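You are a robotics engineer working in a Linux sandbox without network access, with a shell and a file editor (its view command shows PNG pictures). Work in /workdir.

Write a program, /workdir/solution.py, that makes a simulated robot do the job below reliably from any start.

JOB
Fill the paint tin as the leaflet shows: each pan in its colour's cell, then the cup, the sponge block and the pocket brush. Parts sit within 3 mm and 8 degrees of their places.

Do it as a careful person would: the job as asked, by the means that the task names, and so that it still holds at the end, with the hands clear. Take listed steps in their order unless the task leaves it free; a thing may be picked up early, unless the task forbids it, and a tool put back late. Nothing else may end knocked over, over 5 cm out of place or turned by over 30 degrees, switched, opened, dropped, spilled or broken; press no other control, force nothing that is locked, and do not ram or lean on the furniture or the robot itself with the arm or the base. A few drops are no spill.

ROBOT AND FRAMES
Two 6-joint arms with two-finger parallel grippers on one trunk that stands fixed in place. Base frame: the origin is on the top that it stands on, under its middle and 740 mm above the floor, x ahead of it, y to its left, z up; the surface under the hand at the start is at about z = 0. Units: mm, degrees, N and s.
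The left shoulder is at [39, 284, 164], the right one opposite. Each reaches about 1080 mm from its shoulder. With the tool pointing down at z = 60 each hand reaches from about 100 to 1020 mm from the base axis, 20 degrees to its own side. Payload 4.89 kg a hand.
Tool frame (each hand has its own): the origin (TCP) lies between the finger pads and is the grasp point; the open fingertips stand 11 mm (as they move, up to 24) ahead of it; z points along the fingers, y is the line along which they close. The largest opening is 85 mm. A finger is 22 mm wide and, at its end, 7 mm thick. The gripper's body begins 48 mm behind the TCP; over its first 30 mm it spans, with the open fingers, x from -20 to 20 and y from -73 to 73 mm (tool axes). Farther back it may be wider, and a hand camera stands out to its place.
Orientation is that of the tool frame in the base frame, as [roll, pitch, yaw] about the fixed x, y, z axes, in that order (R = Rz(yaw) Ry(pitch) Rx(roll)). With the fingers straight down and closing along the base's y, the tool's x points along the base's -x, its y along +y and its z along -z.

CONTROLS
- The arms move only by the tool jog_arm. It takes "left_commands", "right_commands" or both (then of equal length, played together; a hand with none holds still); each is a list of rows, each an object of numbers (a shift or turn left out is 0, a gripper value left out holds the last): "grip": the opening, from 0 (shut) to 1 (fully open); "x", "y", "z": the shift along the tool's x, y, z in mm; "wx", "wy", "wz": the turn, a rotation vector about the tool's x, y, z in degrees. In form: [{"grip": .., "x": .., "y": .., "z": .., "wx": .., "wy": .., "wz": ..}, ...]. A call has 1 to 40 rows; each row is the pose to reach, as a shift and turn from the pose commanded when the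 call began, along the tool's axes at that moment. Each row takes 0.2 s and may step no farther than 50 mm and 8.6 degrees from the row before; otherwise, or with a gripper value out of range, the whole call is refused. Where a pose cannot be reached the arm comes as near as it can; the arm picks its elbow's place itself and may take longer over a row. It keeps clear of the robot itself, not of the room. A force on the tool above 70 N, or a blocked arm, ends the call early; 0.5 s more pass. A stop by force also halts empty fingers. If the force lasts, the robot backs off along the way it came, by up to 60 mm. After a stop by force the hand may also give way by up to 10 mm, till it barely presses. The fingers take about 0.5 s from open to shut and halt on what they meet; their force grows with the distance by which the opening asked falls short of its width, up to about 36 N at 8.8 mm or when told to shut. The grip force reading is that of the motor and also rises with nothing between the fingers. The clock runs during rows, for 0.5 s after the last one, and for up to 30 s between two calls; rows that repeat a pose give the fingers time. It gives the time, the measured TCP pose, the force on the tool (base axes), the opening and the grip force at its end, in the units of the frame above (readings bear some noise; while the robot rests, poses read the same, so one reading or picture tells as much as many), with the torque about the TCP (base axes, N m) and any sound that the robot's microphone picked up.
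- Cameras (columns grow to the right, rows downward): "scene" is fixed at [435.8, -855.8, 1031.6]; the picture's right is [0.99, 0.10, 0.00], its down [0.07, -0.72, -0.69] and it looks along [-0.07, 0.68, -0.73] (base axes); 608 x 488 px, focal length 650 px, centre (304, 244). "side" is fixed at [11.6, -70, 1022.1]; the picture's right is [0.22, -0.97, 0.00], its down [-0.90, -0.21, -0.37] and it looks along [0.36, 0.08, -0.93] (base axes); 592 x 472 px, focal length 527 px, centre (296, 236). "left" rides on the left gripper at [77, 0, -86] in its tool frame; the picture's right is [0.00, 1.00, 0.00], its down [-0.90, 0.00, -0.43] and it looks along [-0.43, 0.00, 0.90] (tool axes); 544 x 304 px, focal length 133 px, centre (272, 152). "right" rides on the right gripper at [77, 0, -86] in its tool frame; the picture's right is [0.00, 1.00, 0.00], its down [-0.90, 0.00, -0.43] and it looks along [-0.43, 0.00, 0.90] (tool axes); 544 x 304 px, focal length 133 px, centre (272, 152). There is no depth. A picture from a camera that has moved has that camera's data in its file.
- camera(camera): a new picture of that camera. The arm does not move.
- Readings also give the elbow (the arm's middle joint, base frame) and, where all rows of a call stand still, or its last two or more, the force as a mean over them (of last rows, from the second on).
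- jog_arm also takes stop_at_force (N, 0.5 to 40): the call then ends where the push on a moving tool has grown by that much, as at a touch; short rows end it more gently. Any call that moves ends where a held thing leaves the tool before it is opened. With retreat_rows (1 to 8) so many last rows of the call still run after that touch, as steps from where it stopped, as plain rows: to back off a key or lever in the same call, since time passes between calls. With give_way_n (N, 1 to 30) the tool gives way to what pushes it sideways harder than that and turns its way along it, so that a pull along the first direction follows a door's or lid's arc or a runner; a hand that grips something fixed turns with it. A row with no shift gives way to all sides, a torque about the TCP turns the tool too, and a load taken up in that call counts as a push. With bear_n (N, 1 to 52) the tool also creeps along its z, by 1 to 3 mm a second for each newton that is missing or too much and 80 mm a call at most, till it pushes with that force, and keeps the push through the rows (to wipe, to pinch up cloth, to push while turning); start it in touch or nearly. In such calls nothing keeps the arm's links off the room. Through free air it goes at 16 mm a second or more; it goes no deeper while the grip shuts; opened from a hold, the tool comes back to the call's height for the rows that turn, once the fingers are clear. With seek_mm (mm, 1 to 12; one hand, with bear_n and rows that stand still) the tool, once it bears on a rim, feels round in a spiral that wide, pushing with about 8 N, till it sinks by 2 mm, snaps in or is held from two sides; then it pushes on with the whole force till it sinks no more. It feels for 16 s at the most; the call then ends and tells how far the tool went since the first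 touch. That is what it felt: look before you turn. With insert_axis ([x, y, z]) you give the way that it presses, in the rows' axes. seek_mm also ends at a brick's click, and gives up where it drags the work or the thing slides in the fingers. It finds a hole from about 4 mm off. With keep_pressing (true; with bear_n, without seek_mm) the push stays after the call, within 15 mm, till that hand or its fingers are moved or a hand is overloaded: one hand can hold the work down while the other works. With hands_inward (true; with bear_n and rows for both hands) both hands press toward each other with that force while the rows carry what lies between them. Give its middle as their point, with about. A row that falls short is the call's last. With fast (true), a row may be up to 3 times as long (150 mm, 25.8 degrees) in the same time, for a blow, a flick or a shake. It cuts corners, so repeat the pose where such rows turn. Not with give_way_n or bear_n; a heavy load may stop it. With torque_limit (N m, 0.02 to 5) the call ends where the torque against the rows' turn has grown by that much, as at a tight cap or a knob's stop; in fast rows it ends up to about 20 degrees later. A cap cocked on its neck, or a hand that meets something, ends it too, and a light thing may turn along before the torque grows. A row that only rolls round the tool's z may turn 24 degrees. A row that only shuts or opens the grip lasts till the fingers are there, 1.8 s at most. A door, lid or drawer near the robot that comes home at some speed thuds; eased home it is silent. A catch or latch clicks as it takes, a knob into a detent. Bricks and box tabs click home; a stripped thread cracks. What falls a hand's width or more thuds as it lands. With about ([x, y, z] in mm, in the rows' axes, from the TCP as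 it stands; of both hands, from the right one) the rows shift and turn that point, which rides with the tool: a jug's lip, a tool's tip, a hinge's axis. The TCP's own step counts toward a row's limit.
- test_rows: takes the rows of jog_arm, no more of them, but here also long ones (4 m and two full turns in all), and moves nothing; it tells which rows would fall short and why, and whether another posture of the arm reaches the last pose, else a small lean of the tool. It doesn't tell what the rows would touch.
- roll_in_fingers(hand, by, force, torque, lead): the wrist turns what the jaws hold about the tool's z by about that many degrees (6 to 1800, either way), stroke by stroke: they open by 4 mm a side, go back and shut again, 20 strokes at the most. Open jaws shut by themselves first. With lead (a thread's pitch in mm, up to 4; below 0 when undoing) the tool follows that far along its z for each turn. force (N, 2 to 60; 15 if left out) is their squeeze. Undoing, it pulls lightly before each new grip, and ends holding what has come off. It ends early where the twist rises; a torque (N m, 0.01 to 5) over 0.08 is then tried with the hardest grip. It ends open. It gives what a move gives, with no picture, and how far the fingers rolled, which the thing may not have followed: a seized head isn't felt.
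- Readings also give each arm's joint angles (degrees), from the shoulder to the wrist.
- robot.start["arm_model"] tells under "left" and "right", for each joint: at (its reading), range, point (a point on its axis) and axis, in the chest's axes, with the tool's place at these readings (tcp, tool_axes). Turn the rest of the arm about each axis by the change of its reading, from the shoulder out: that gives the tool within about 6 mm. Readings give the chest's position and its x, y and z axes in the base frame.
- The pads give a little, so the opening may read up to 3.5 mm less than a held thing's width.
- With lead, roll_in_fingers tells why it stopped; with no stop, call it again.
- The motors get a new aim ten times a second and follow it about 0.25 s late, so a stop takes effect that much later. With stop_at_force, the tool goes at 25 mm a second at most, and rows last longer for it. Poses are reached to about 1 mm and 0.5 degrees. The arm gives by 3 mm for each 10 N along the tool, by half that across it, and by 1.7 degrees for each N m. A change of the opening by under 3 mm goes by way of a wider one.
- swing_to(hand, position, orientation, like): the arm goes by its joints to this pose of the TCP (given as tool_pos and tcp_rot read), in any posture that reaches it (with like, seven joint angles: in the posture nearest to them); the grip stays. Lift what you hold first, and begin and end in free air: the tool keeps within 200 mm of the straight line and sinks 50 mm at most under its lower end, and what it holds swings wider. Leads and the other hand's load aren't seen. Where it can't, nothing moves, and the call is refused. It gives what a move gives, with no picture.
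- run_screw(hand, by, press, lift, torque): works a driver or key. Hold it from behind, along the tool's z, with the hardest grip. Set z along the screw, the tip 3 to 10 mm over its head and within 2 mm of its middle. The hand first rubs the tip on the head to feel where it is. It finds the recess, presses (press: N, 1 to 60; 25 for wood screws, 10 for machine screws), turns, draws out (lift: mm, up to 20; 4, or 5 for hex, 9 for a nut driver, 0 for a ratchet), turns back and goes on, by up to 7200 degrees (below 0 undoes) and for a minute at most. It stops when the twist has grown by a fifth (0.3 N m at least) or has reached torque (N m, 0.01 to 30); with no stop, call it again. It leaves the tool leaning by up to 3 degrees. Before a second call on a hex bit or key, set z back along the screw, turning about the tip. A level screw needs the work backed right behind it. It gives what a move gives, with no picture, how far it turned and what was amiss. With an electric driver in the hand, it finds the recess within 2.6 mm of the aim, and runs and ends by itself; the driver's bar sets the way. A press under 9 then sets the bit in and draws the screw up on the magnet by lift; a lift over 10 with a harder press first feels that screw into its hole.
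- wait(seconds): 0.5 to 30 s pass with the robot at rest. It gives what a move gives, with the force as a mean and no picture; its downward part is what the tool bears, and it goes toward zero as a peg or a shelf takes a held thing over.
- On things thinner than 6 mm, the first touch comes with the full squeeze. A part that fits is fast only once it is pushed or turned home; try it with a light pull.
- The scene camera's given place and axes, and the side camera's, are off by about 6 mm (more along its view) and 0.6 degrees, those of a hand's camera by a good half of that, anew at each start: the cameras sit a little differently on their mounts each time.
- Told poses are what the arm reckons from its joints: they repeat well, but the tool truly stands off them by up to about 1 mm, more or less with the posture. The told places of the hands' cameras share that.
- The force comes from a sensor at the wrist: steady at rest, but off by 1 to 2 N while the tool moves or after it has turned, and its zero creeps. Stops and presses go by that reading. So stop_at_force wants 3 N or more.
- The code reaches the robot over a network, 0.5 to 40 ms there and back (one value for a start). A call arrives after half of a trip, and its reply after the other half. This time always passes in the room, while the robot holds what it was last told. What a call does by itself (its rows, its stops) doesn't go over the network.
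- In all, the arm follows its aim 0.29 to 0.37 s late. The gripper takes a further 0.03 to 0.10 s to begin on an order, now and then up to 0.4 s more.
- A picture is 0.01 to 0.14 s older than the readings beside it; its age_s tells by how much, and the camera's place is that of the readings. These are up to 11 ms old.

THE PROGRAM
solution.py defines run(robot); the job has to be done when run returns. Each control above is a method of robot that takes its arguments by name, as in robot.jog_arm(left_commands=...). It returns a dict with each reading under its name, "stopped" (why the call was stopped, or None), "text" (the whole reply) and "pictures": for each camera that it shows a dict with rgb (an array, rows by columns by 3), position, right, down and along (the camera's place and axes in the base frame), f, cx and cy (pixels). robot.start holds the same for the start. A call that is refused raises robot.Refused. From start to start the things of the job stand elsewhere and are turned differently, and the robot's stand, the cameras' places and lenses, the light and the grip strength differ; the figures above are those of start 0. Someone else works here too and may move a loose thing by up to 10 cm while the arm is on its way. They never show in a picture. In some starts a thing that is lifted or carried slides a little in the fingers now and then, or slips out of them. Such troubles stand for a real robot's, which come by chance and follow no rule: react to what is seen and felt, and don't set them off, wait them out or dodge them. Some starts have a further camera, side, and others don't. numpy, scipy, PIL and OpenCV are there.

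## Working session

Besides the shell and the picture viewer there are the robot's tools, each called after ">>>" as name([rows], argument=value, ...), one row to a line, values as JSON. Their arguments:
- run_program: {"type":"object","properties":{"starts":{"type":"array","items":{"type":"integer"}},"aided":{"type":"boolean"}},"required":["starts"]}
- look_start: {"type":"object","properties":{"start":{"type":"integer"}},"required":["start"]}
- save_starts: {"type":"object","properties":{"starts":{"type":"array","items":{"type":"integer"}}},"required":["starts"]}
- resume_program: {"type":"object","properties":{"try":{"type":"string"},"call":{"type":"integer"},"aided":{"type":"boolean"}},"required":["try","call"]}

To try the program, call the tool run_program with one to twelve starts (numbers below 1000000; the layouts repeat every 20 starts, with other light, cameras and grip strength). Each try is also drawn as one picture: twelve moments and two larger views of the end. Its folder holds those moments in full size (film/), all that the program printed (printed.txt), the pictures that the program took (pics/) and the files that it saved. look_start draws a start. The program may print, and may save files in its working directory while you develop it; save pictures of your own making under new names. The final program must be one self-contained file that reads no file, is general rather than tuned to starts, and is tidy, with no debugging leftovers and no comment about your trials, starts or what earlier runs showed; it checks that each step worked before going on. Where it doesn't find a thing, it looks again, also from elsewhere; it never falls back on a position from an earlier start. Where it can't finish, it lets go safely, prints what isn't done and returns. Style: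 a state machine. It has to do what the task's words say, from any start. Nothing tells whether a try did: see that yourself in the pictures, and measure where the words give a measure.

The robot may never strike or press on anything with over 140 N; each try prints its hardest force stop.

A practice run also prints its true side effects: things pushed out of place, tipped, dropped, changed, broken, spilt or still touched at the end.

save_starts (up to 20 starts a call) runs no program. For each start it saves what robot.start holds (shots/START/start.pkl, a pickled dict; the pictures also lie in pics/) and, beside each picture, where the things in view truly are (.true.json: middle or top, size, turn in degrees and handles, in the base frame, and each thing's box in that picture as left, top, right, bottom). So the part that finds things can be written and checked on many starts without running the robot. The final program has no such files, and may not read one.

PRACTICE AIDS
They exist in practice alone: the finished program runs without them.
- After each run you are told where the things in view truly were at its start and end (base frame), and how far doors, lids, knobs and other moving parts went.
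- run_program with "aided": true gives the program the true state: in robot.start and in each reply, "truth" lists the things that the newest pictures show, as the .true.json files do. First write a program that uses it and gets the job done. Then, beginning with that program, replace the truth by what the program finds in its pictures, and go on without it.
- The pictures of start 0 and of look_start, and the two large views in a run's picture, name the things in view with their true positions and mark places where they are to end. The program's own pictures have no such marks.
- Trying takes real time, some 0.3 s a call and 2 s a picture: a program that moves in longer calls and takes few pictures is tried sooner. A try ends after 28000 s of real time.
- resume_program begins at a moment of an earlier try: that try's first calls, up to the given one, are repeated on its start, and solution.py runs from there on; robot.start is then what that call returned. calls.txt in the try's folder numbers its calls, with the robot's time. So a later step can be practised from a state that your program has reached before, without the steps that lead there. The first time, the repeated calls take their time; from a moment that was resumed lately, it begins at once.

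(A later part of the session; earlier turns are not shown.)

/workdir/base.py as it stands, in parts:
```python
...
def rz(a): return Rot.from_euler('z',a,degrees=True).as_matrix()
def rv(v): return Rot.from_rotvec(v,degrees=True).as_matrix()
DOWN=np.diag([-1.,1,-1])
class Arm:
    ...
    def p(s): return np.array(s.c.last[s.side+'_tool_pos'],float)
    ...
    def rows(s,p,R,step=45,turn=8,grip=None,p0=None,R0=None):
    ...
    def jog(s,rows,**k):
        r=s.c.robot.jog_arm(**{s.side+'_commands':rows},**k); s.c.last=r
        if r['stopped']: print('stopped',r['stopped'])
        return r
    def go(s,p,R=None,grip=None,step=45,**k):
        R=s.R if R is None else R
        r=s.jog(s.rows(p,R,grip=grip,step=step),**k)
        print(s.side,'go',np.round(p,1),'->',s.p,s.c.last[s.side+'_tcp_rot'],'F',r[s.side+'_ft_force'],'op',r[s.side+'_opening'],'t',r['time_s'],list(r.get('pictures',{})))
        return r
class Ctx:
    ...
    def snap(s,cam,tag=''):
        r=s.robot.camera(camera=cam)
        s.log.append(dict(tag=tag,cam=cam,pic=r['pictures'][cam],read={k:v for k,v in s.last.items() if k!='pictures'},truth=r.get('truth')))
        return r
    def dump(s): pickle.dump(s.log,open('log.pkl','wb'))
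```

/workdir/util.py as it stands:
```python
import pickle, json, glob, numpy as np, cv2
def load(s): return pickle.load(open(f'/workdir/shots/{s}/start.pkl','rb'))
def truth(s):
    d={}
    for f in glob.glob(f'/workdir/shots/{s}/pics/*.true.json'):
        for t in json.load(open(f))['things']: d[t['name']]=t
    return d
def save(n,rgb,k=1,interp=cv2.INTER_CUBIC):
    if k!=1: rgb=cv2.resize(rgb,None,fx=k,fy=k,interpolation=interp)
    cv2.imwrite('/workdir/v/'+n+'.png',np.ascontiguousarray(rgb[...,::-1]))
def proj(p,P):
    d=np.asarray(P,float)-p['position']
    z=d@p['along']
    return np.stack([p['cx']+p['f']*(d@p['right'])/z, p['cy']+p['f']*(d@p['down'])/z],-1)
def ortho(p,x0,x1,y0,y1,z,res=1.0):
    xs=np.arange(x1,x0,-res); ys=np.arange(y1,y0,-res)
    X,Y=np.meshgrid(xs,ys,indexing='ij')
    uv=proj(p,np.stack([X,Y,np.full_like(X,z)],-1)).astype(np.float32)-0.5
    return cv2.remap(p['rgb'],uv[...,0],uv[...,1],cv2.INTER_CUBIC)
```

View /workdir/v/a.png

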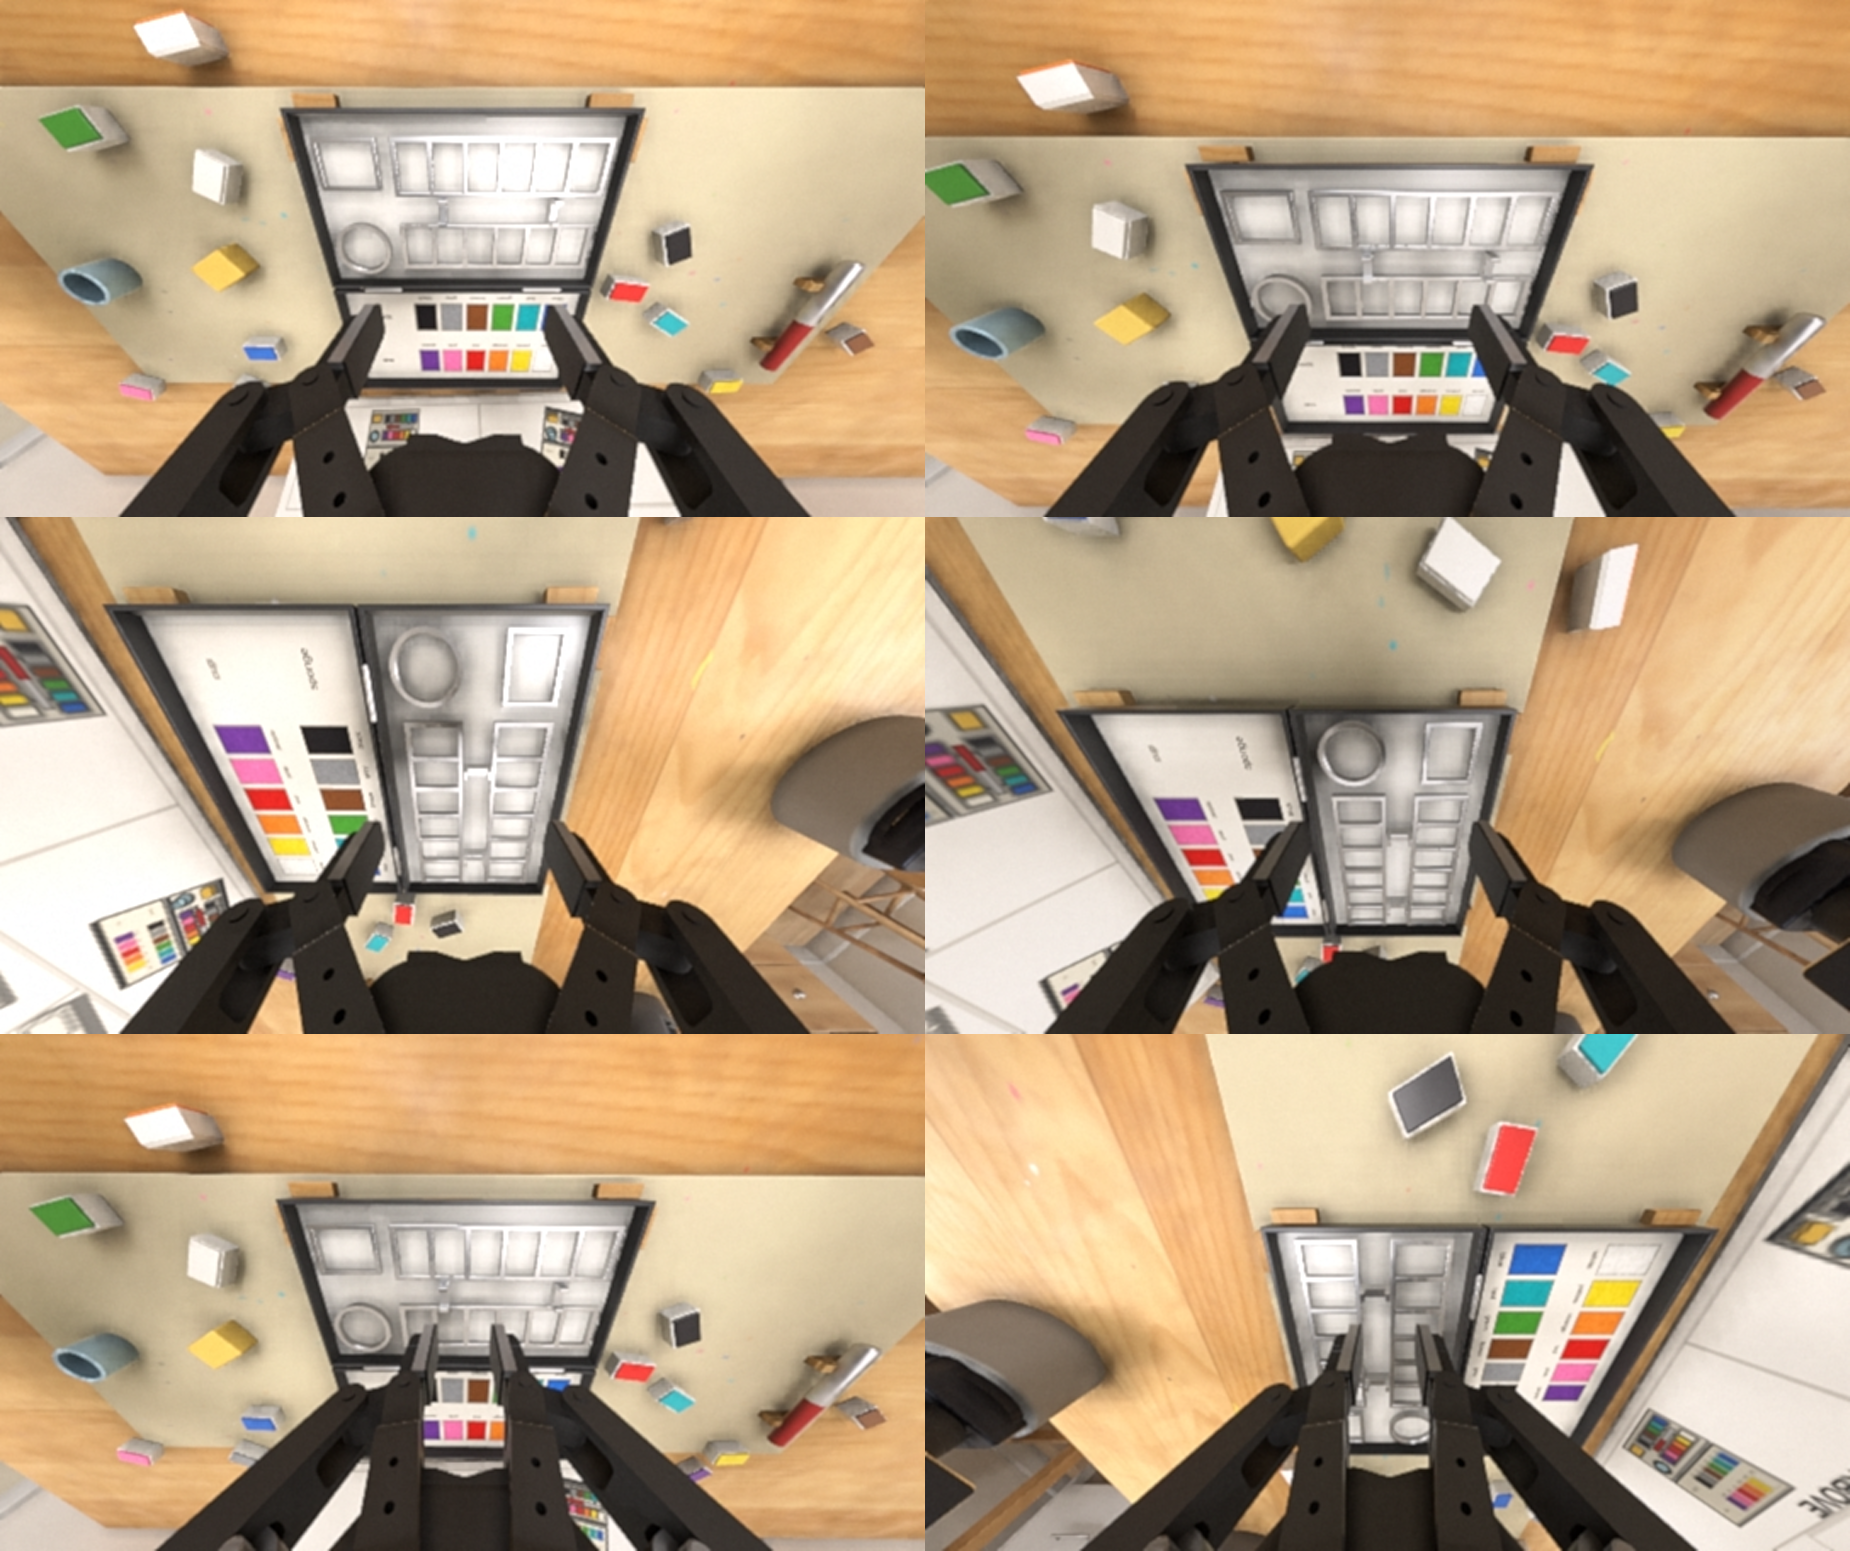

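View /workdir/v/b.png

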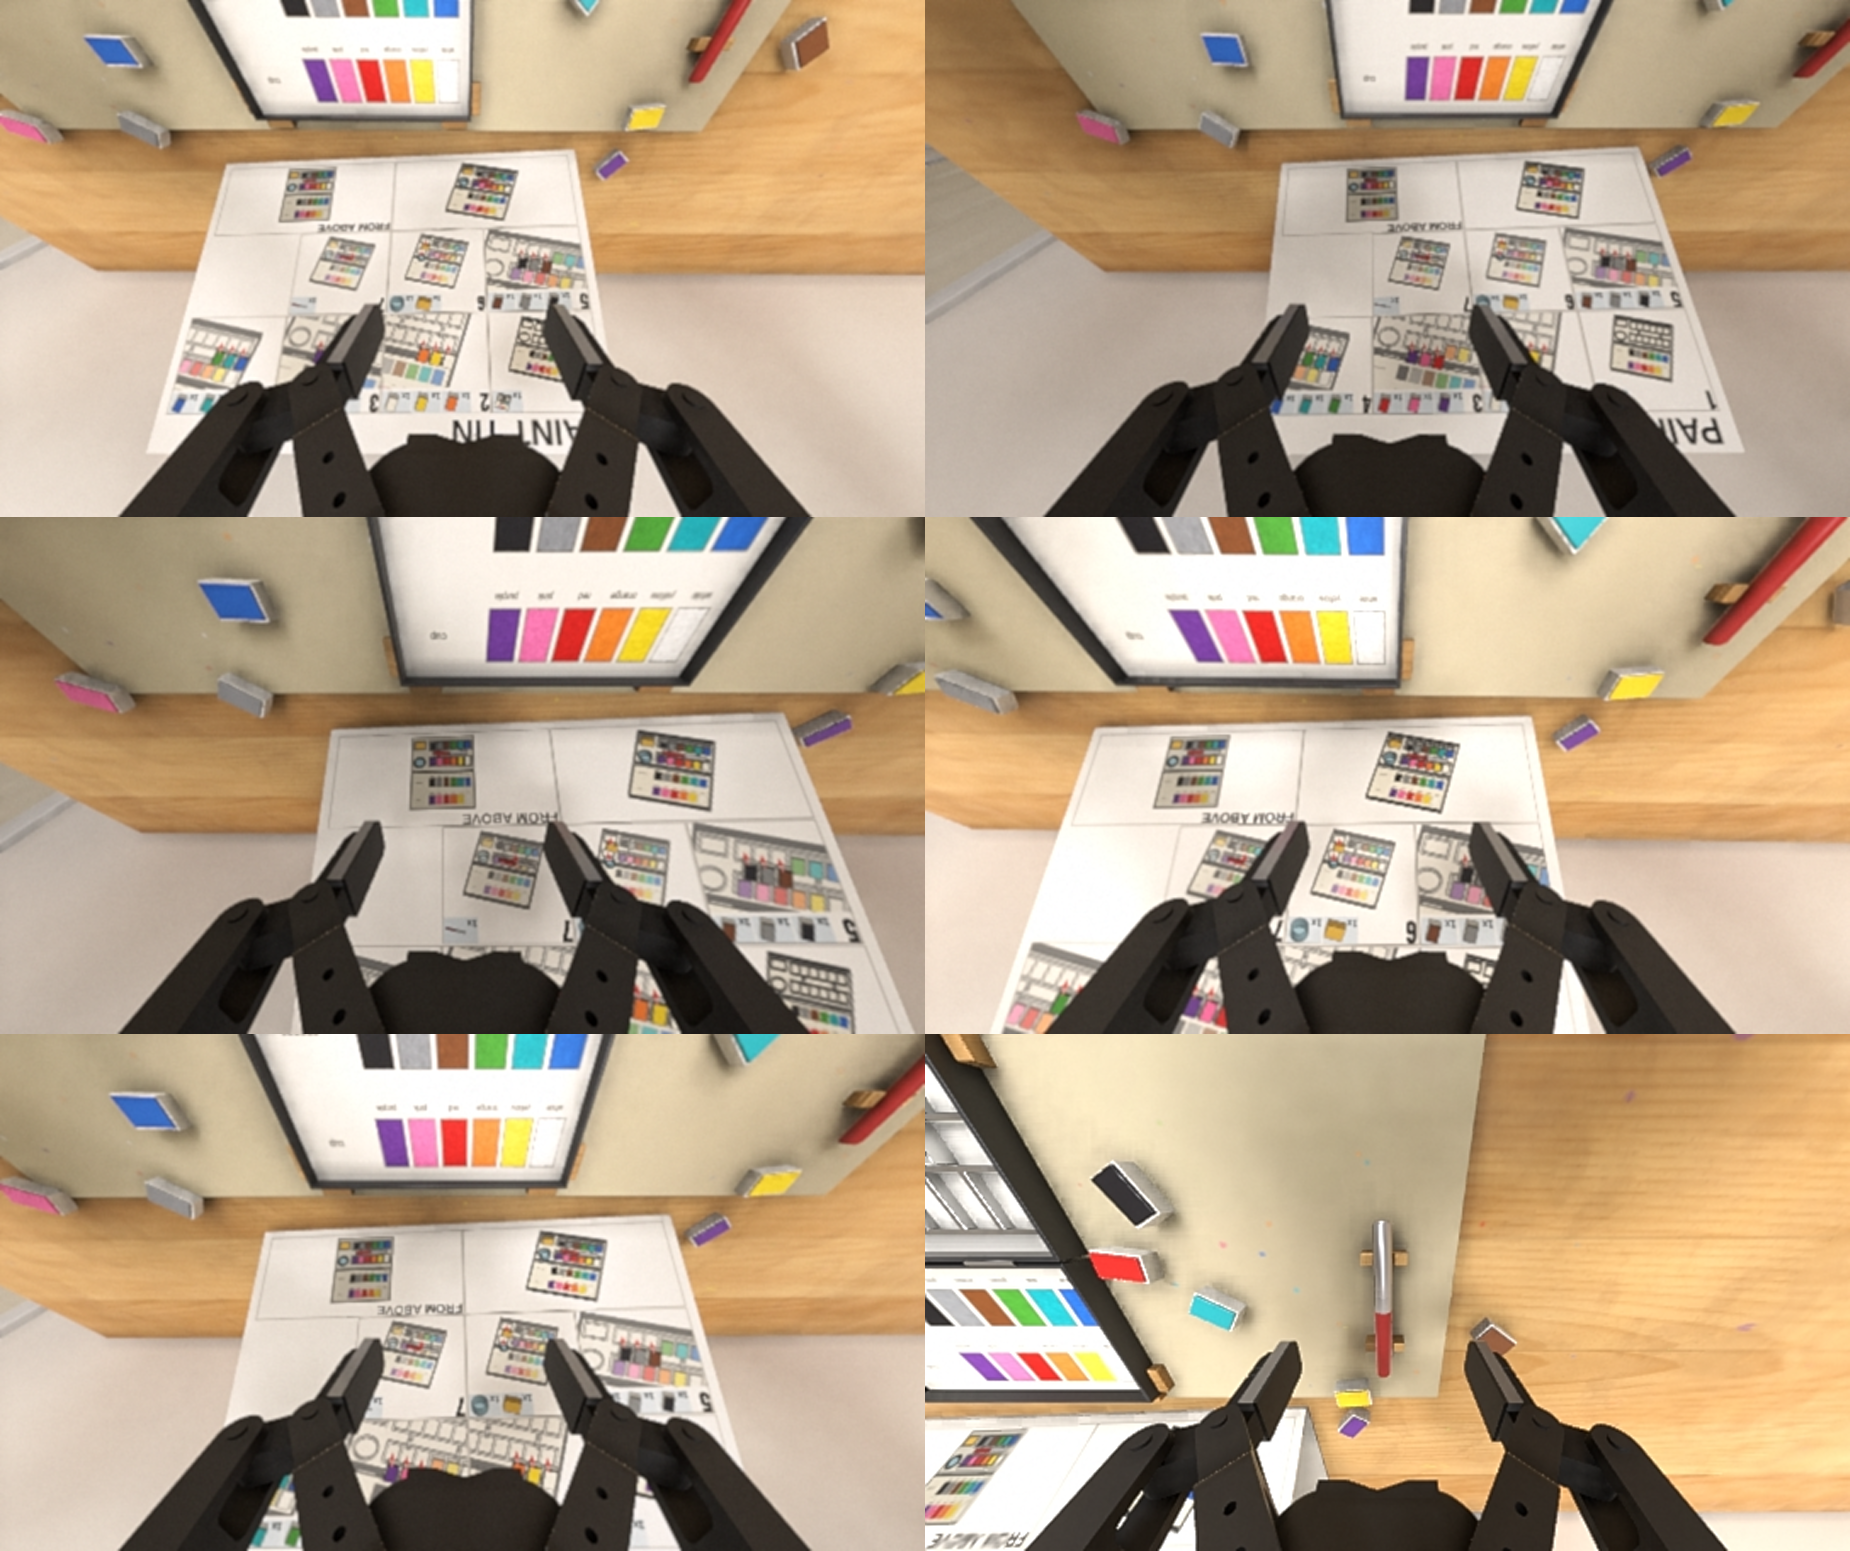

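View /workdir/runs/003_start1/film.png

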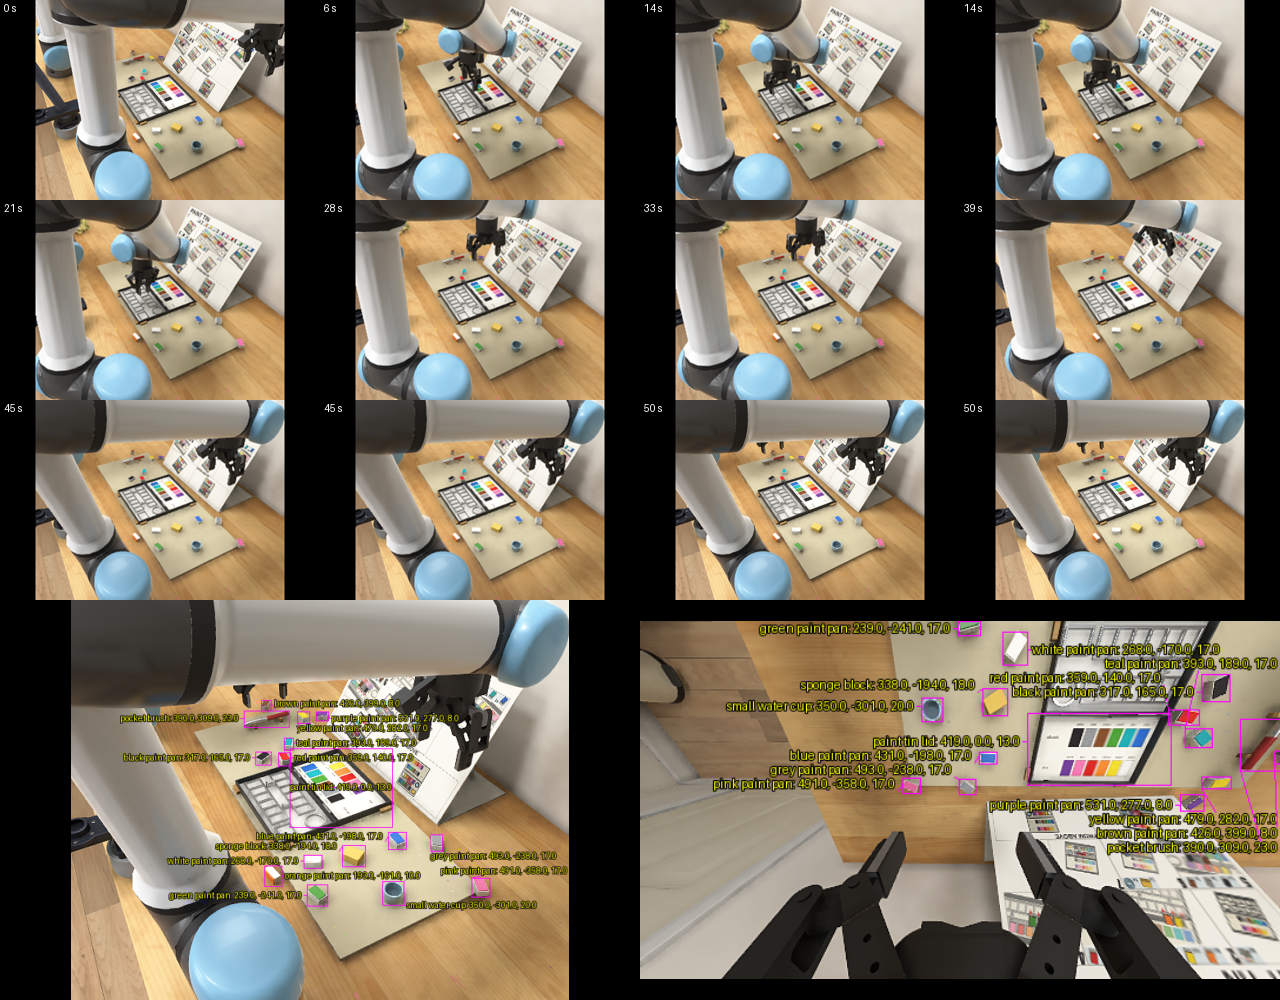

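```bash
cd /workdir; python3 -c "
from util import *
L=pickle.load(open('runs/003_start1/log.pkl','rb'))
for t in L[2]['truth'][-5:]: print(t)
print(L[2]['read']['truth'] if 'truth' in L[2]['read'] else None)
print({k:v for k,v in L[2]['pic'].items() if k!='rgb'})
names=set()
for i in range(20):
    names|=set(truth(i))
print(names)
for i in range(20):
    s=load(i); print(i,s['left_joint angles'],s['right_joint angles'],s['arm_model']['left']['point'][0],s['arm_model']['right']['point'][0],s['chest position'])
" | cut -c1-400
```

```text
{'name': 'black paint pan', 'centre': [317.0, 165.0, 17.0], 'size': [19.0, 30.0, 15.0], 'yaw': -63.0, 'tilt': 0, 'foot_top_z': [9.0, 24.0]}
{'name': 'small water cup', 'centre': [350.0, -301.0, 20.0], 'size': [34.0, 34.0, 22.0], 'yaw': -21.0, 'tilt': 0, 'foot_top_z': [9.0, 31.0]}
{'name': 'sponge block', 'centre': [338.0, -194.0, 18.0], 'size': [34.0, 26.0, 18.0], 'yaw': 120.0, 'tilt': 0, 'foot_top_z': [9.0, 27.0]}
{'name': 'pocket brush', 'centre': [390.0, 309.0, 23.0], 'size': [12.0, 12.0, 120.0], 'yaw': 90.0, 'tilt': 90, 'foot_top_z': [16.0, 30.0]}
{'name': 'paint tin', 'centre': [291.0, 0.0, 19.0], 'size': [216.0, 126.0, 19.0], 'yaw': -90.0, 'tilt': 0, 'foot_top_z': [9.0, 28.0]}
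[{'name': 'white paint pan', 'centre': [268.0, -170.0, 17.0], 'size': [19.0, 30.0, 15.0], 'yaw': -120.0, 'tilt': 0, 'foot_top_z': [9.0, 24.0]}, {'name': 'yellow paint pan', 'centre': [479.0, 282.0, 17.0], 'size': [19.0, 30.0, 15.0], 'yaw': -174.0, 'tilt': 0, 'foot_top_z': [9.0, 24.0]}, {'name': 'orange paint pan', 'centre': [193.0, -161.0, 10.0], 'size': [19.0, 30.0, 15.0], 'yaw': 10.0, 'tilt': 90
{'position': array([224. ,  -0.4, 155.9]), 'right': array([4.e-04, 1.e+00, 5.e-03]), 'down': array([ 0.9021, -0.0026,  0.4315]), 'along': array([ 0.4315,  0.0043, -0.9021]), 'f': 133.1, 'cx': 272.0, 'cy': 152.0, 'age_s': 0.107}
{'purple paint pan', 'pocket brush', 'yellow paint pan', 'teal paint pan', 'black paint pan', 'orange paint pan', 'green paint pan', 'brown paint pan', 'pink paint pan', 'red paint pan', 'leaflet', 'blue paint pan', 'grey paint pan', 'small water cup', 'white paint pan', 'sponge block'}
0 [8.7, -0.4, 0.0, 99.5, 99.2, 90.0, 8.7] [-1.1, 4.0, 0.0, 96.7, 100.7, 90.0, -1.1] [60.0, 420.0, 0.0] [60.0, -420.0, 0.0] [0.1, -0.1, 163.9]
1 [2.9, 1.7, 0.0, 90.7, 92.5, 90.0, 2.9] [0.9, 3.6, 0.0, 99.1, 102.7, 90.0, 0.9] [60.0, 420.0, 0.0] [60.0, -420.0, 0.0] [0.2, 0.1, 163.9]
2 [-2.2, 4.8, 0.0, 95.5, 100.3, 90.0, -2.2] [12.1, 2.6, 0.0, 93.4, 96.2, 90.0, 12.0] [60.0, 420.0, 0.0] [60.0, -420.0, 0.0] [0.2, -0.1, 164.0]
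3 [3.7, -5.9, 0.0, 94.8, 88.9, 90.0, 3.7] [1.6, 11.7, 0.0, 85.2, 96.9, 90.0, 1.6] [60.0, 420.0, 0.0] [60.0, -420.0, 0.0] [-0.0, 0.1, 164.1]
4 [-23.0, -9.9, 0.0, 108.2, 98.4, 90.0, -23.0] [18.2, 22.0, 0.0, 77.9, 99.9, 90.0, 18.2] [60.0, 420.0, 0.0] [60.0, -420.0, 0.0] [0.1, -0.0, 163.8]
5 [13.9, 16.9, 0.0, 84.2, 101.0, 90.0, 13.9] [-4.7, 1.5, 0.0, 96.0, 97.4, 90.1, -4.7] [60.0, 420.0, 0.0] [60.0, -420.0, 0.0] [-0.3, -0.1, 163.9]
6 [-16.3, 4.1, 0.0, 96.0, 100.0, 90.0, -16.3] [13.5, 4.0, 0.0, 86.1, 90.1, 90.0, 13.6] [60.0, 420.0, 0.0] [60.0, -420.0, 0.0] [-0.0, 0.0, 163.9]
7 [22.4, 13.7, 0.0, 73.9, 87.7, 90.0, 22.5] [-14.1, -13.8, 0.0, 116.5, 102.7, 90.0, -14.3] [60.0, 420.0, 0.0] [60.0, -420.0, 0.0] [0.1, 0.0, 163.9]
8 [15.8, 6.5, 0.0, 87.3, 94.0, 90.0, 16.0] [-0.1, -9.5, 0.0, 100.9, 91.4, 90.0, -0.2] [60.0, 420.0, 0.0] [60.0, -420.0, 0.0] [0.1, 0.1, 164.1]
9 [3.4, 9.4, 0.0, 88.7, 98.1, 90.0, 3.4] [-5.4, 15.9, 0.0, 85.7, 101.6, 90.0, -5.5] [60.0, 420.0, 0.0] [60.0, -420.0, 0.0] [0.1, 0.1, 164.0]
10 [-2.5, 0.7, 0.0, 100.7, 101.5, 90.0, -2.5] [2.5, 10.2, 0.0, 91.0, 101.2, 90.0, 2.5] [60.0, 420.0, 0.0] [60.0, -420.0, 0.0] [0.1, -0.1, 164.0]
11 [-6.7, 2.0, 0.0, 94.0, 96.1, 90.0, -6.7] [9.8, 14.4, 0.0, 84.4, 98.7, 90.0, 9.8] [60.0, 420.0, 0.0] [60.0, -420.0, 0.0] [-0.1, -0.1, 164.0]
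12 [9.8, 1.3, 0.0, 101.2, 102.6, 90.0, 9.8] [-5.6, 7.3, 0.0, 91.2, 98.7, 90.0, -5.6] [60.0, 420.0, 0.0] [60.0, -420.0, 0.0] [0.1, 0.0, 164.0]
13 [2.0, 0.5, 0.0, 100.4, 100.8, 90.1, 1.8] [15.5, 6.1, 0.0, 86.7, 92.8, 90.1, 15.7] [60.0, 420.0, 0.0] [60.0, -420.0, 0.0] [0.1, -0.0, 164.0]
14 [-96.4, -19.2, 0.0, 105.3, 86.2, 90.0, -96.4] [31.1, 10.2, 0.0, 86.2, 96.5, 90.0, 31.1] [60.0, 420.0, 0.0] [60.0, -420.0, 0.0] [0.1, -0.0, 163.9]
15 [17.4, 9.1, 0.0, 92.3, 101.5, 90.0, 17.4] [-9.9, 3.3, 0.0, 97.1, 100.4, 90.1, -9.9] [60.0, 420.0, 0.0] [60.0, -420.0, 0.0] [-0.3, -0.0, 164.2]
16 [14.9, 6.9, 0.0, 97.2, 104.1, 90.0, 14.9] [-15.8, -6.8, 0.0, 102.7, 96.0, 90.1, -15.8] [60.0, 420.0, 0.0] [60.0, -420.0, 0.0] [-0.1, 0.1, 163.9]
17 [17.8, 8.5, 0.0, 80.6, 89.2, 90.0, 17.8] [-2.3, -1.6, 0.0, 95.6, 94.0, 90.0, -2.4] [60.0, 420.0, 0.0] [60.0, -420.0, 0.0] [0.0, 0.2, 164.1]
18 [25.1, 2.8, 0.0, 87.5, 90.4, 89.9, 25.1] [3.1, -5.5, 0.0, 107.0, 101.5, 90.0, 3.1] [60.0, 420.0, 0.0] [60.0, -420.0, 0.0] [0.1, 0.1, 163.9]
19 [10.6, 1.0, 0.0, 89.2, 90.0, 89.9, 10.6] [3.7, -5.4, 0.0, 102.9, 97.4, 89.9, 3.7] [60.0, 420.0, 0.0] [60.0, -420.0, 0.0] [-0.1, -0.1, 163.9]
```

```bash
cd /workdir; cat base.py > solution.py; cat >> solution.py <<'EOF'
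def run(robot):
    c=Ctx(robot)
    A=c.R; B=c.L
    def look(a,p,R,tag,grip=None):
        a.jog(a.rows(p,R,grip=grip))
        p0=a.p.copy(); r0=c.last[a.side+'_tcp_rot']
        c.last=robot.wait(seconds=0.5)
        print(tag,np.round(np.array(p)-p0,1),np.round(a.p-p0,1),r0,c.last[a.side+'_tcp_rot'])
        c.snap(a.side,tag)
    A.go([450,-200,330],DOWN)
    B.go([400,400,330],DOWN)
    A.go([400,0,150],DOWN)
    for x,y,z in [(440,0,50),(400,30,50),(350,40,50),(350,-40,50),(320,0,50),(370,0,110)]:
        look(A,[x,y,z],DOWN,'t0')
    for x,y,z in [(410,-50,50),(350,0,50),(290,-90,50),(290,-30,50),(290,30,50)]:
        look(A,[x,y,z],rz(-90)@DOWN if 0 else rz(90)@DOWN,'t90')
    look(A,[330,0,90],rz(160)@DOWN,'t160')
    look(A,[240,0,50],rz(160)@DOWN,'t160')
    look(A,[330,0,120],rz(170)@DOWN,'t160')
    look(A,[470,-70,60],rz(170)@DOWN,'leaf')
    look(A,[475,-70,80],rv([0,-15,0])@rz(170)@DOWN,'leaf')
    look(A,[475,110,80],rv([0,-15,0])@rz(170)@DOWN,'leaf')
    A.go([330,0,120],rz(90)@DOWN)
    A.go([330,0,120],DOWN)
    look(A,[330,0,50],rv([0,-30,0])@DOWN,'tilt')
    look(A,[300,0,50],rv([0,30,0])@DOWN,'tilt')
    look(A,[400,0,50],rv([30,0,0])@DOWN,'tilt')
    look(A,[400,0,50],rv([-30,0,0])@DOWN,'tilt')
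    for x,y,z in [(410,50,50),(350,0,50),(290,90,50),(290,30,50),(290,-30,50)]:
        look(A,[x,y,z],rz(-90)@DOWN,'t-90')
    A.go([330,0,120],DOWN)
    look(A,[380,-260,50],DOWN,'cup')
    look(A,[380,-260,50],rz(90)@DOWN,'cup')
    look(A,[230,-160,40],rz(90)@DOWN,'side')
    look(A,[300,-200,50],rz(0)@DOWN,'green')
    # gripper seen by the other hand
    A.go([400,-150,120],DOWN)
    look(B,[390,309,50],DOWN,'brush')
    look(B,[420,309,45],DOWN,'brush')
    look(B,[390,280,45],rz(-90)@DOWN,'brush')
    B.go([400,250,200],DOWN)
    Rb=rv([-70,0,0])@rz(0)@DOWN
    look(B,[470,30,170],Rb,'grip_side')
    A.go([400,-150,120],rz(90)@DOWN)
    for g in (1,0.6,0.35,0.2,0):
        A.go([400,-150,120],rz(90)@DOWN,grip=g)
        c.last=robot.wait(seconds=0.5)
        c.snap('left','grip%g'%g); c.snap('right','own%g'%g)
    c.snap('scene')
    c.dump()
EOF
```

```text
(no output)
```

>>> run_program(starts=[1], aided=true)

```text
start 1: the program ran to its end; ended at 125 s after 132 calls; force stops 0; side effects: none; picture: runs/004_start1/film.png
truly, at the start (base frame, mm): white paint pan middle [268.0, -170.0, 17.0], turned -120.0 degrees; yellow paint pan middle [479.0, 282.0, 17.0], turned -174.0 degrees; orange paint pan middle [193.0, -161.0, 10.0], turned 10.0 degrees; red paint pan middle [359.0, 140.0, 17.0], turned -8.0 degrees; pink paint pan middle [491.0, -358.0, 17.0], turned -24.0 degrees; purple paint pan middle [531.0, 277.0, 8.0], turned -126.0 degrees; blue paint pan middle [431.0, -198.0, 17.0], turned -2.0 degrees; teal paint pan middle [393.0, 189.0, 17.0], turned -32.0 degrees; green paint pan middle [239.0, -241.0, 17.0], turned 12.0 degrees; brown paint pan middle [426.0, 399.0, 8.0], turned 143.0 degrees; grey paint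 pan middle [493.0, -238.0, 17.0], turned -38.0 degrees; black paint pan middle [317.0, 165.0, 17.0], turned -63.0 degrees; small water cup middle [350.0, -301.0, 20.0], turned -21.0 degrees; sponge block middle [338.0, -194.0, 18.0], turned 120.0 degrees; pocket brush middle [390.0, 309.0, 23.0], turned 90.0 degrees; leaflet middle [621.0, 24.0, 133.0], turned -87.0 degrees
truly, at the end (base frame, mm): white paint pan middle [268.0, -170.0, 17.0], turned -120.0 degrees; yellow paint pan middle [479.0, 282.0, 17.0], turned -174.0 degrees; orange paint pan middle [193.0, -161.0, 10.0], turned 10.0 degrees; red paint pan middle [359.0, 140.0, 17.0], turned -8.0 degrees; pink paint pan middle [491.0, -358.0, 17.0], turned -24.0 degrees; purple paint pan middle [531.0, 277.0, 8.0], turned -126.0 degrees; blue paint pan middle [431.0, -198.0, 17.0], turned -2.0 degrees; teal paint pan middle [393.0, 189.0, 17.0], turned -32.0 degrees; green paint pan middle [239.0, -241.0, 17.0], turned 12.0 degrees; brown paint pan middle [426.0, 399.0, 8.0], turned 143.0 degrees; grey paint pan middle [493.0, -238.0, 17.0], turned -38.0 degrees; black paint pan middle [317.0, 165.0, 17.0], turned -63.0 degrees; small water cup middle [350.0, -301.0, 20.0], turned -21.0 degrees; sponge block middle [338.0, -194.0, 18.0], turned 120.0 degrees; pocket brush middle [390.0, 309.0, 23.0], turned 90.0 degrees; leaflet middle [621.0, 24.0, 133.0], turned -87.0 degrees
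truly, parts that move: paint tin lid turns from 0 (shut) to 180 (open) degrees: 180 at the start, 180 to 180 on the way, 180 at the end
9, 0.0, -90.2] F [0.4, -0.1, -2.7] op 85.2 t 48.8 []
right go [330   0 120] -> [329.7   0.4 120.2] [180.0, -0.1, -179.7] F [0.4, 0.7, 0.2] op 85.2 t 51.9 []
tilt [-0.6  0.4 -0.4] [-0.2  0.3 -0.5] [-179.9, 29.9, 180.0] [-179.9, 29.9, -179.9]
tilt [-0.2  0.  -0.6] [ 0.   0.  -0.2] [180.0, -29.9, 179.5] [-179.9, -29.9, 179.5]
tilt [ 0.5 -0.4  0.2] [ 0.1 -0.2  0. ] [149.9, 0.0, -179.6] [149.9, 0.1, -179.7]
tilt [-0.1 -0.7  0. ] [ 0.3 -0.5  0.1] [-150.0, 0.2, -180.0] [-150.0, 0.1, -180.0]
t-90 [ 0.9 -0.1  0. ] [0.1 0.  0. ] [-179.7, -0.1, 89.8] [-179.7, -0.2, 89.9]
t-90 [-0.8  0.4  0. ] [0.2 0.4 0.1] [179.7, 0.0, 89.9] [179.9, 0.1, 89.9]
t-90 [1.4 0.4 0.4] [ 0.3 -0.2  0.1] [179.9, 0.2, 89.9] [179.9, 0.1, 89.9]
t-90 [ 0.  -0.2  0. ] [0.2 0.1 0. ] [-180.0, -0.1, 90.3] [-179.9, 0.2, 90.4]
t-90 [-0.1  0.2 -0.1] [0.1 0.3 0. ] [179.9, -0.5, 90.0] [179.9, -0.3, 90.0]
right go [330   0 120] -> [329.8  -0.  119.7] [179.9, -0.1, 179.8] F [-0.2, -0.3, -0.8] op 85.2 t 79.7 []
cup [-0.4  0.2 -0.7] [0.1 0.1 0. ] [179.9, -0.1, 179.8] [-179.8, 0.0, 179.8]
cup [-0.7  0.  -0.5] [0. 0. 0.] [-179.9, 0.0, -89.8] [-179.9, 0.0, -89.9]
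side [ 1.   0.5 -0.1] [0.1 0.  0. ] [-179.7, -0.2, -89.9] [179.9, 0.0, -89.9]
green [0.  0.2 0.1] [-0.2  0.1 -0.2] [-180.0, 0.1, 179.9] [-180.0, 0.2, 180.0]
right go [ 400 -150  120] -> [ 401.  -148.9  120.2] [-180.0, -0.2, -180.0] F [-0.2, -0.3, -0.3] op 85.2 t 94.9 []
brush [ 1.   0.1 -0.5] [0.3 0.  0.2] [179.9, -0.1, 180.0] [-180.0, 0.0, 180.0]
brush [ 0.  -0.2  0.4] [-0.1  0.1  0.1] [-180.0, -0.1, 180.0] [-180.0, 0.0, 180.0]
brush [-0.2  0.4 -0.5] [ 0.   0.1 -0.1] [179.7, 0.0, 90.2] [179.8, 0.0, 90.4]
left go [400 250 200] -> [400.9 250.4 200. ] [179.9, 0.0, 179.6] F [0.2, 0.5, -0.3] op 85.2 t 107.0 []
grip_side [0.5 0.  0.4] [0.1 0.2 0.1] [-110.1, -0.3, -180.0] [-109.8, -0.3, 180.0]
right go [ 400 -150  120] -> [ 399.9 -150.4  119.7] [179.8, -0.1, -89.8] F [-0.2, -0.3, -2.1] op 85.2 t 113.5 []
right go [ 400 -150  120] -> [ 400.3 -149.3  119.7] [179.8, -0.1, -89.9] F [-0.1, -0.6, -1.9] op 85.2 t 114.3 []
right go [ 400 -150  120] -> [ 399.7 -150.2  119.7] [-179.9, 0.4, -90.0] F [-0.2, -0.3, -1.9] op 51.2 t 116.9 []
right go [ 400 -150  120] -> [ 400.  -150.1  119.8] [179.9, -0.1, -90.0] F [-0.4, -0.6, -2.1] op 30.0 t 119.4 []
right go [ 400 -150  120] -> [ 400.  -150.1  119.8] [179.9, -0.1, -90.0] F [-0.5, -0.4, -2.2] op 17.2 t 121.3 []
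right go [ 400 -150  120] -> [ 400.  -150.1  120.9] [-179.7, -0.3, -90.0] F [-0.2, -0.7, -2.5] op 0.0 t 123.8 []
```

```bash
cd /workdir; python3 -c "
from util import *
L=pickle.load(open('runs/004_start1/log.pkl','rb'))
print([(i,l['tag']) for i,l in enumerate(L)])
a=ortho(L[1]['pic'],215,495,-120,120,11,0.3)
b=ortho(L[0]['pic'],215,495,-120,120,11,0.3)
save('a',np.hstack([a,b]))
ims=[]
for i in (14,15,16):
    ims.append(cv2.resize(L[i]['pic']['rgb'][:170,170:400],None,fx=3,fy=3,interpolation=cv2.INTER_CUBIC))
save('b',np.hstack(ims))
"
```

```text
[(0, 't0'), (1, 't0'), (2, 't0'), (3, 't0'), (4, 't0'), (5, 't0'), (6, 't90'), (7, 't90'), (8, 't90'), (9, 't90'), (10, 't90'), (11, 't160'), (12, 't160'), (13, 't160'), (14, 'leaf'), (15, 'leaf'), (16, 'leaf'), (17, 'tilt'), (18, 'tilt'), (19, 'tilt'), (20, 'tilt'), (21, 't-90'), (22, 't-90'), (23, 't-90'), (24, 't-90'), (25, 't-90'), (26, 'cup'), (27, 'cup'), (28, 'side'), (29, 'green'), (30, 'brush'), (31, 'brush'), (32, 'brush'), (33, 'grip_side'), (34, 'grip1'), (35, 'own1'), (36, 'grip0.6'), (37, 'own0.6'), (38, 'grip0.35'), (39, 'own0.35'), (40, 'grip0.2'), (41, 'own0.2'), (42, 'grip0'), (43, 'own0'), (44, '')]
```

View /workdir/v/a.png

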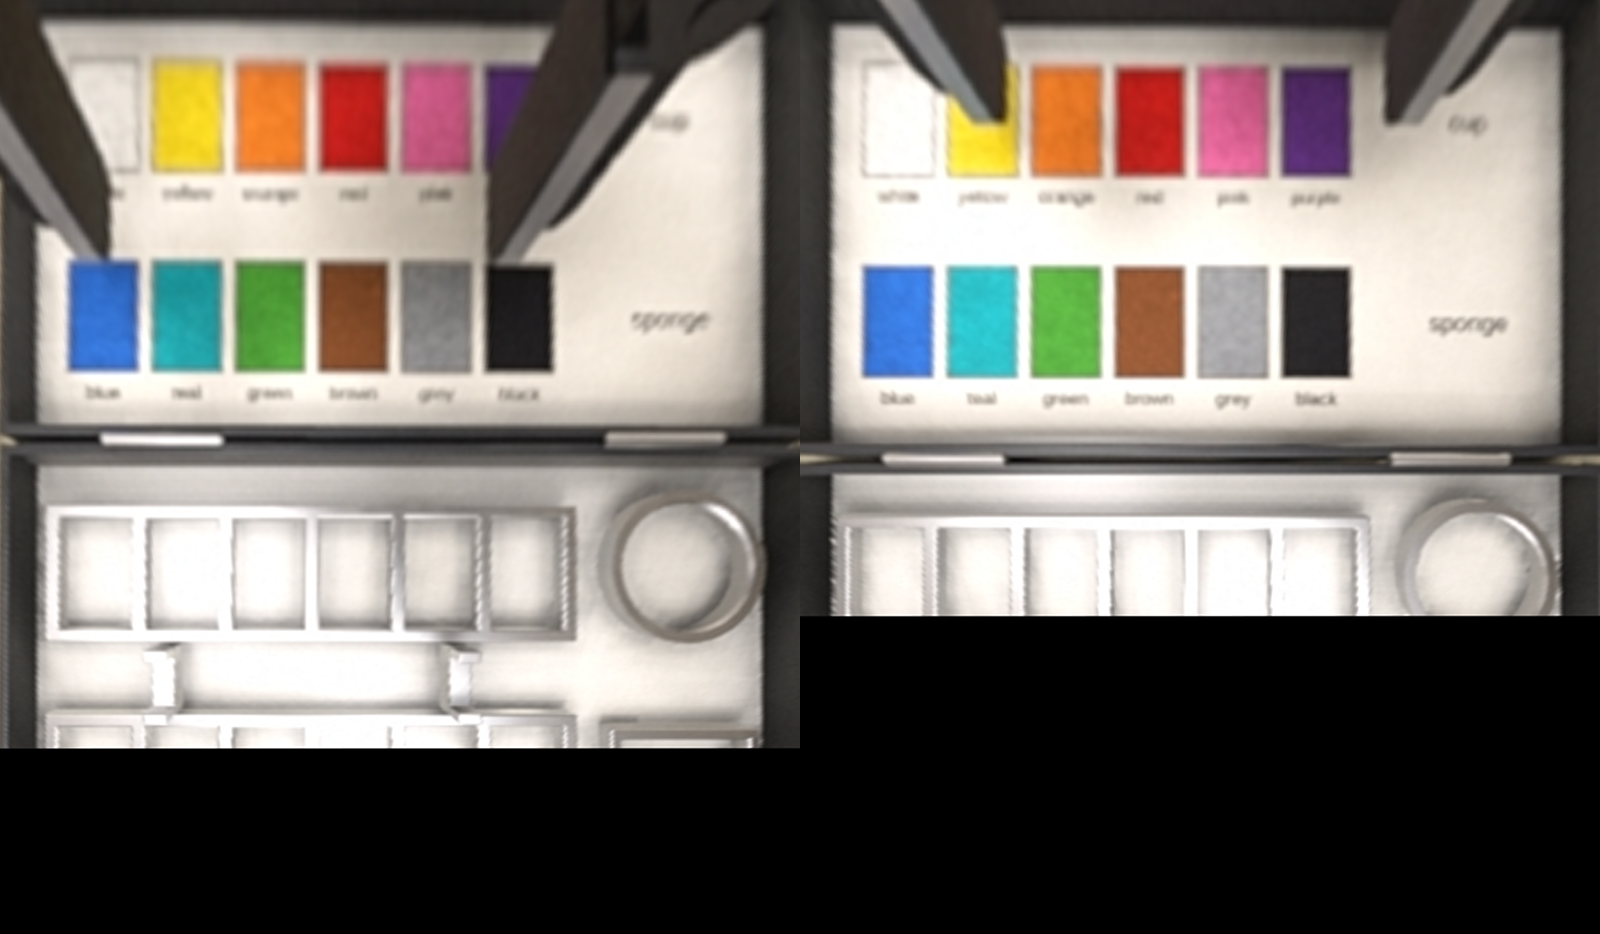

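View /workdir/v/b.png

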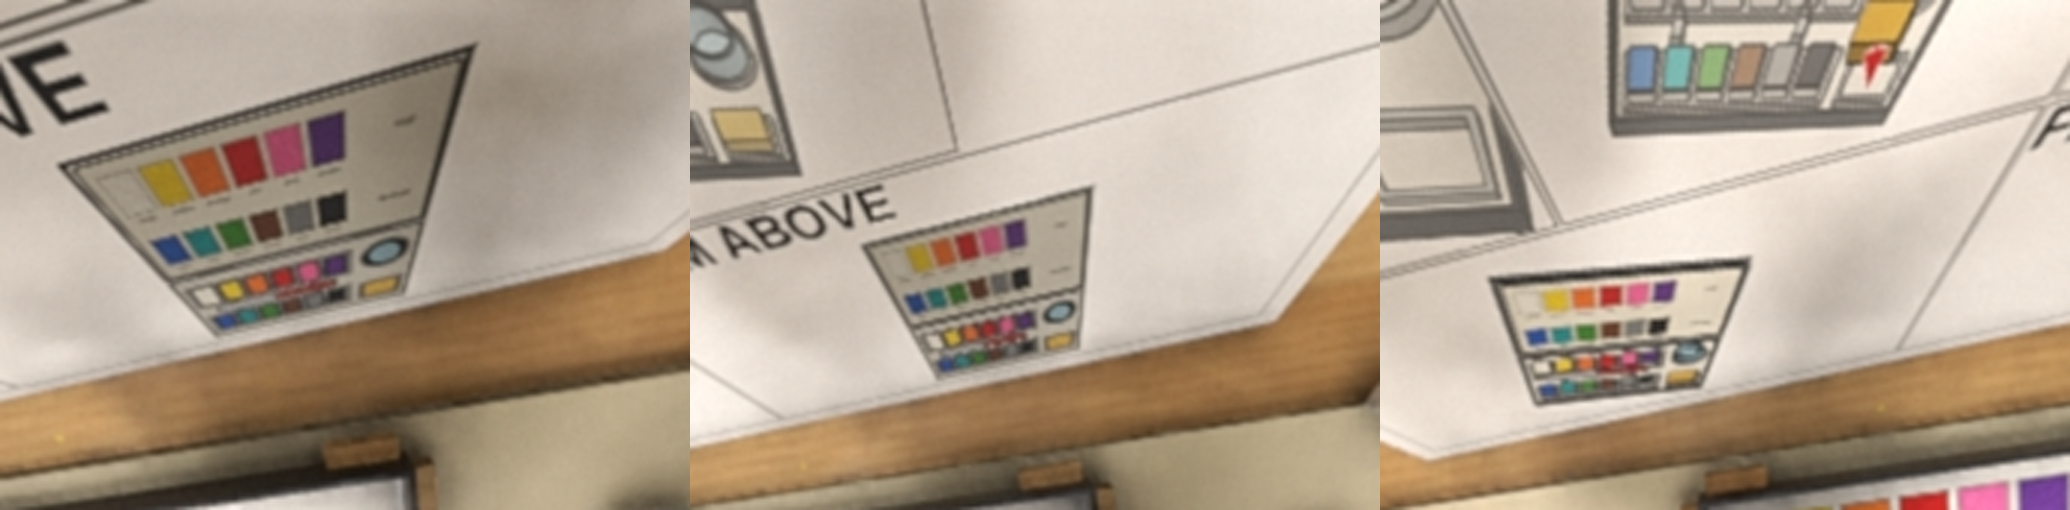

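```bash
cd /workdir; python3 -c "
from util import *
L=pickle.load(open('runs/004_start1/log.pkl','rb'))
im=L[14]['pic']['rgb']
src=np.float32([[60,165],[476,44],[405,292],[218,336]])/3+np.float32([170,0])-0.33
dst=np.float32([[20,20],[560,20],[560,655],[20,655]])
w=cv2.warpPerspective(im,cv2.getPerspectiveTransform(src,dst),(580,680),flags=cv2.INTER_CUBIC)
def cr(i,y0,y1,x0,x1,k): return cv2.resize(L[i]['pic']['rgb'][y0:y1,x0:x1],None,fx=k,fy=k,interpolation=cv2.INTER_CUBIC)
save('a',np.hstack([w,cr(30,30,200,230,310,4),cr(32,90,175,180,360,4).repeat(2,0)[::1][:680]*0+np.vstack([cr(32,90,175,180,360,4),cr(7,20,105,270,450,4)])]))
save('b',np.hstack([cr(i,30,230,212,332,3) for i in (33,34,36,38,42)]))
"
```

```text
(no output)
```

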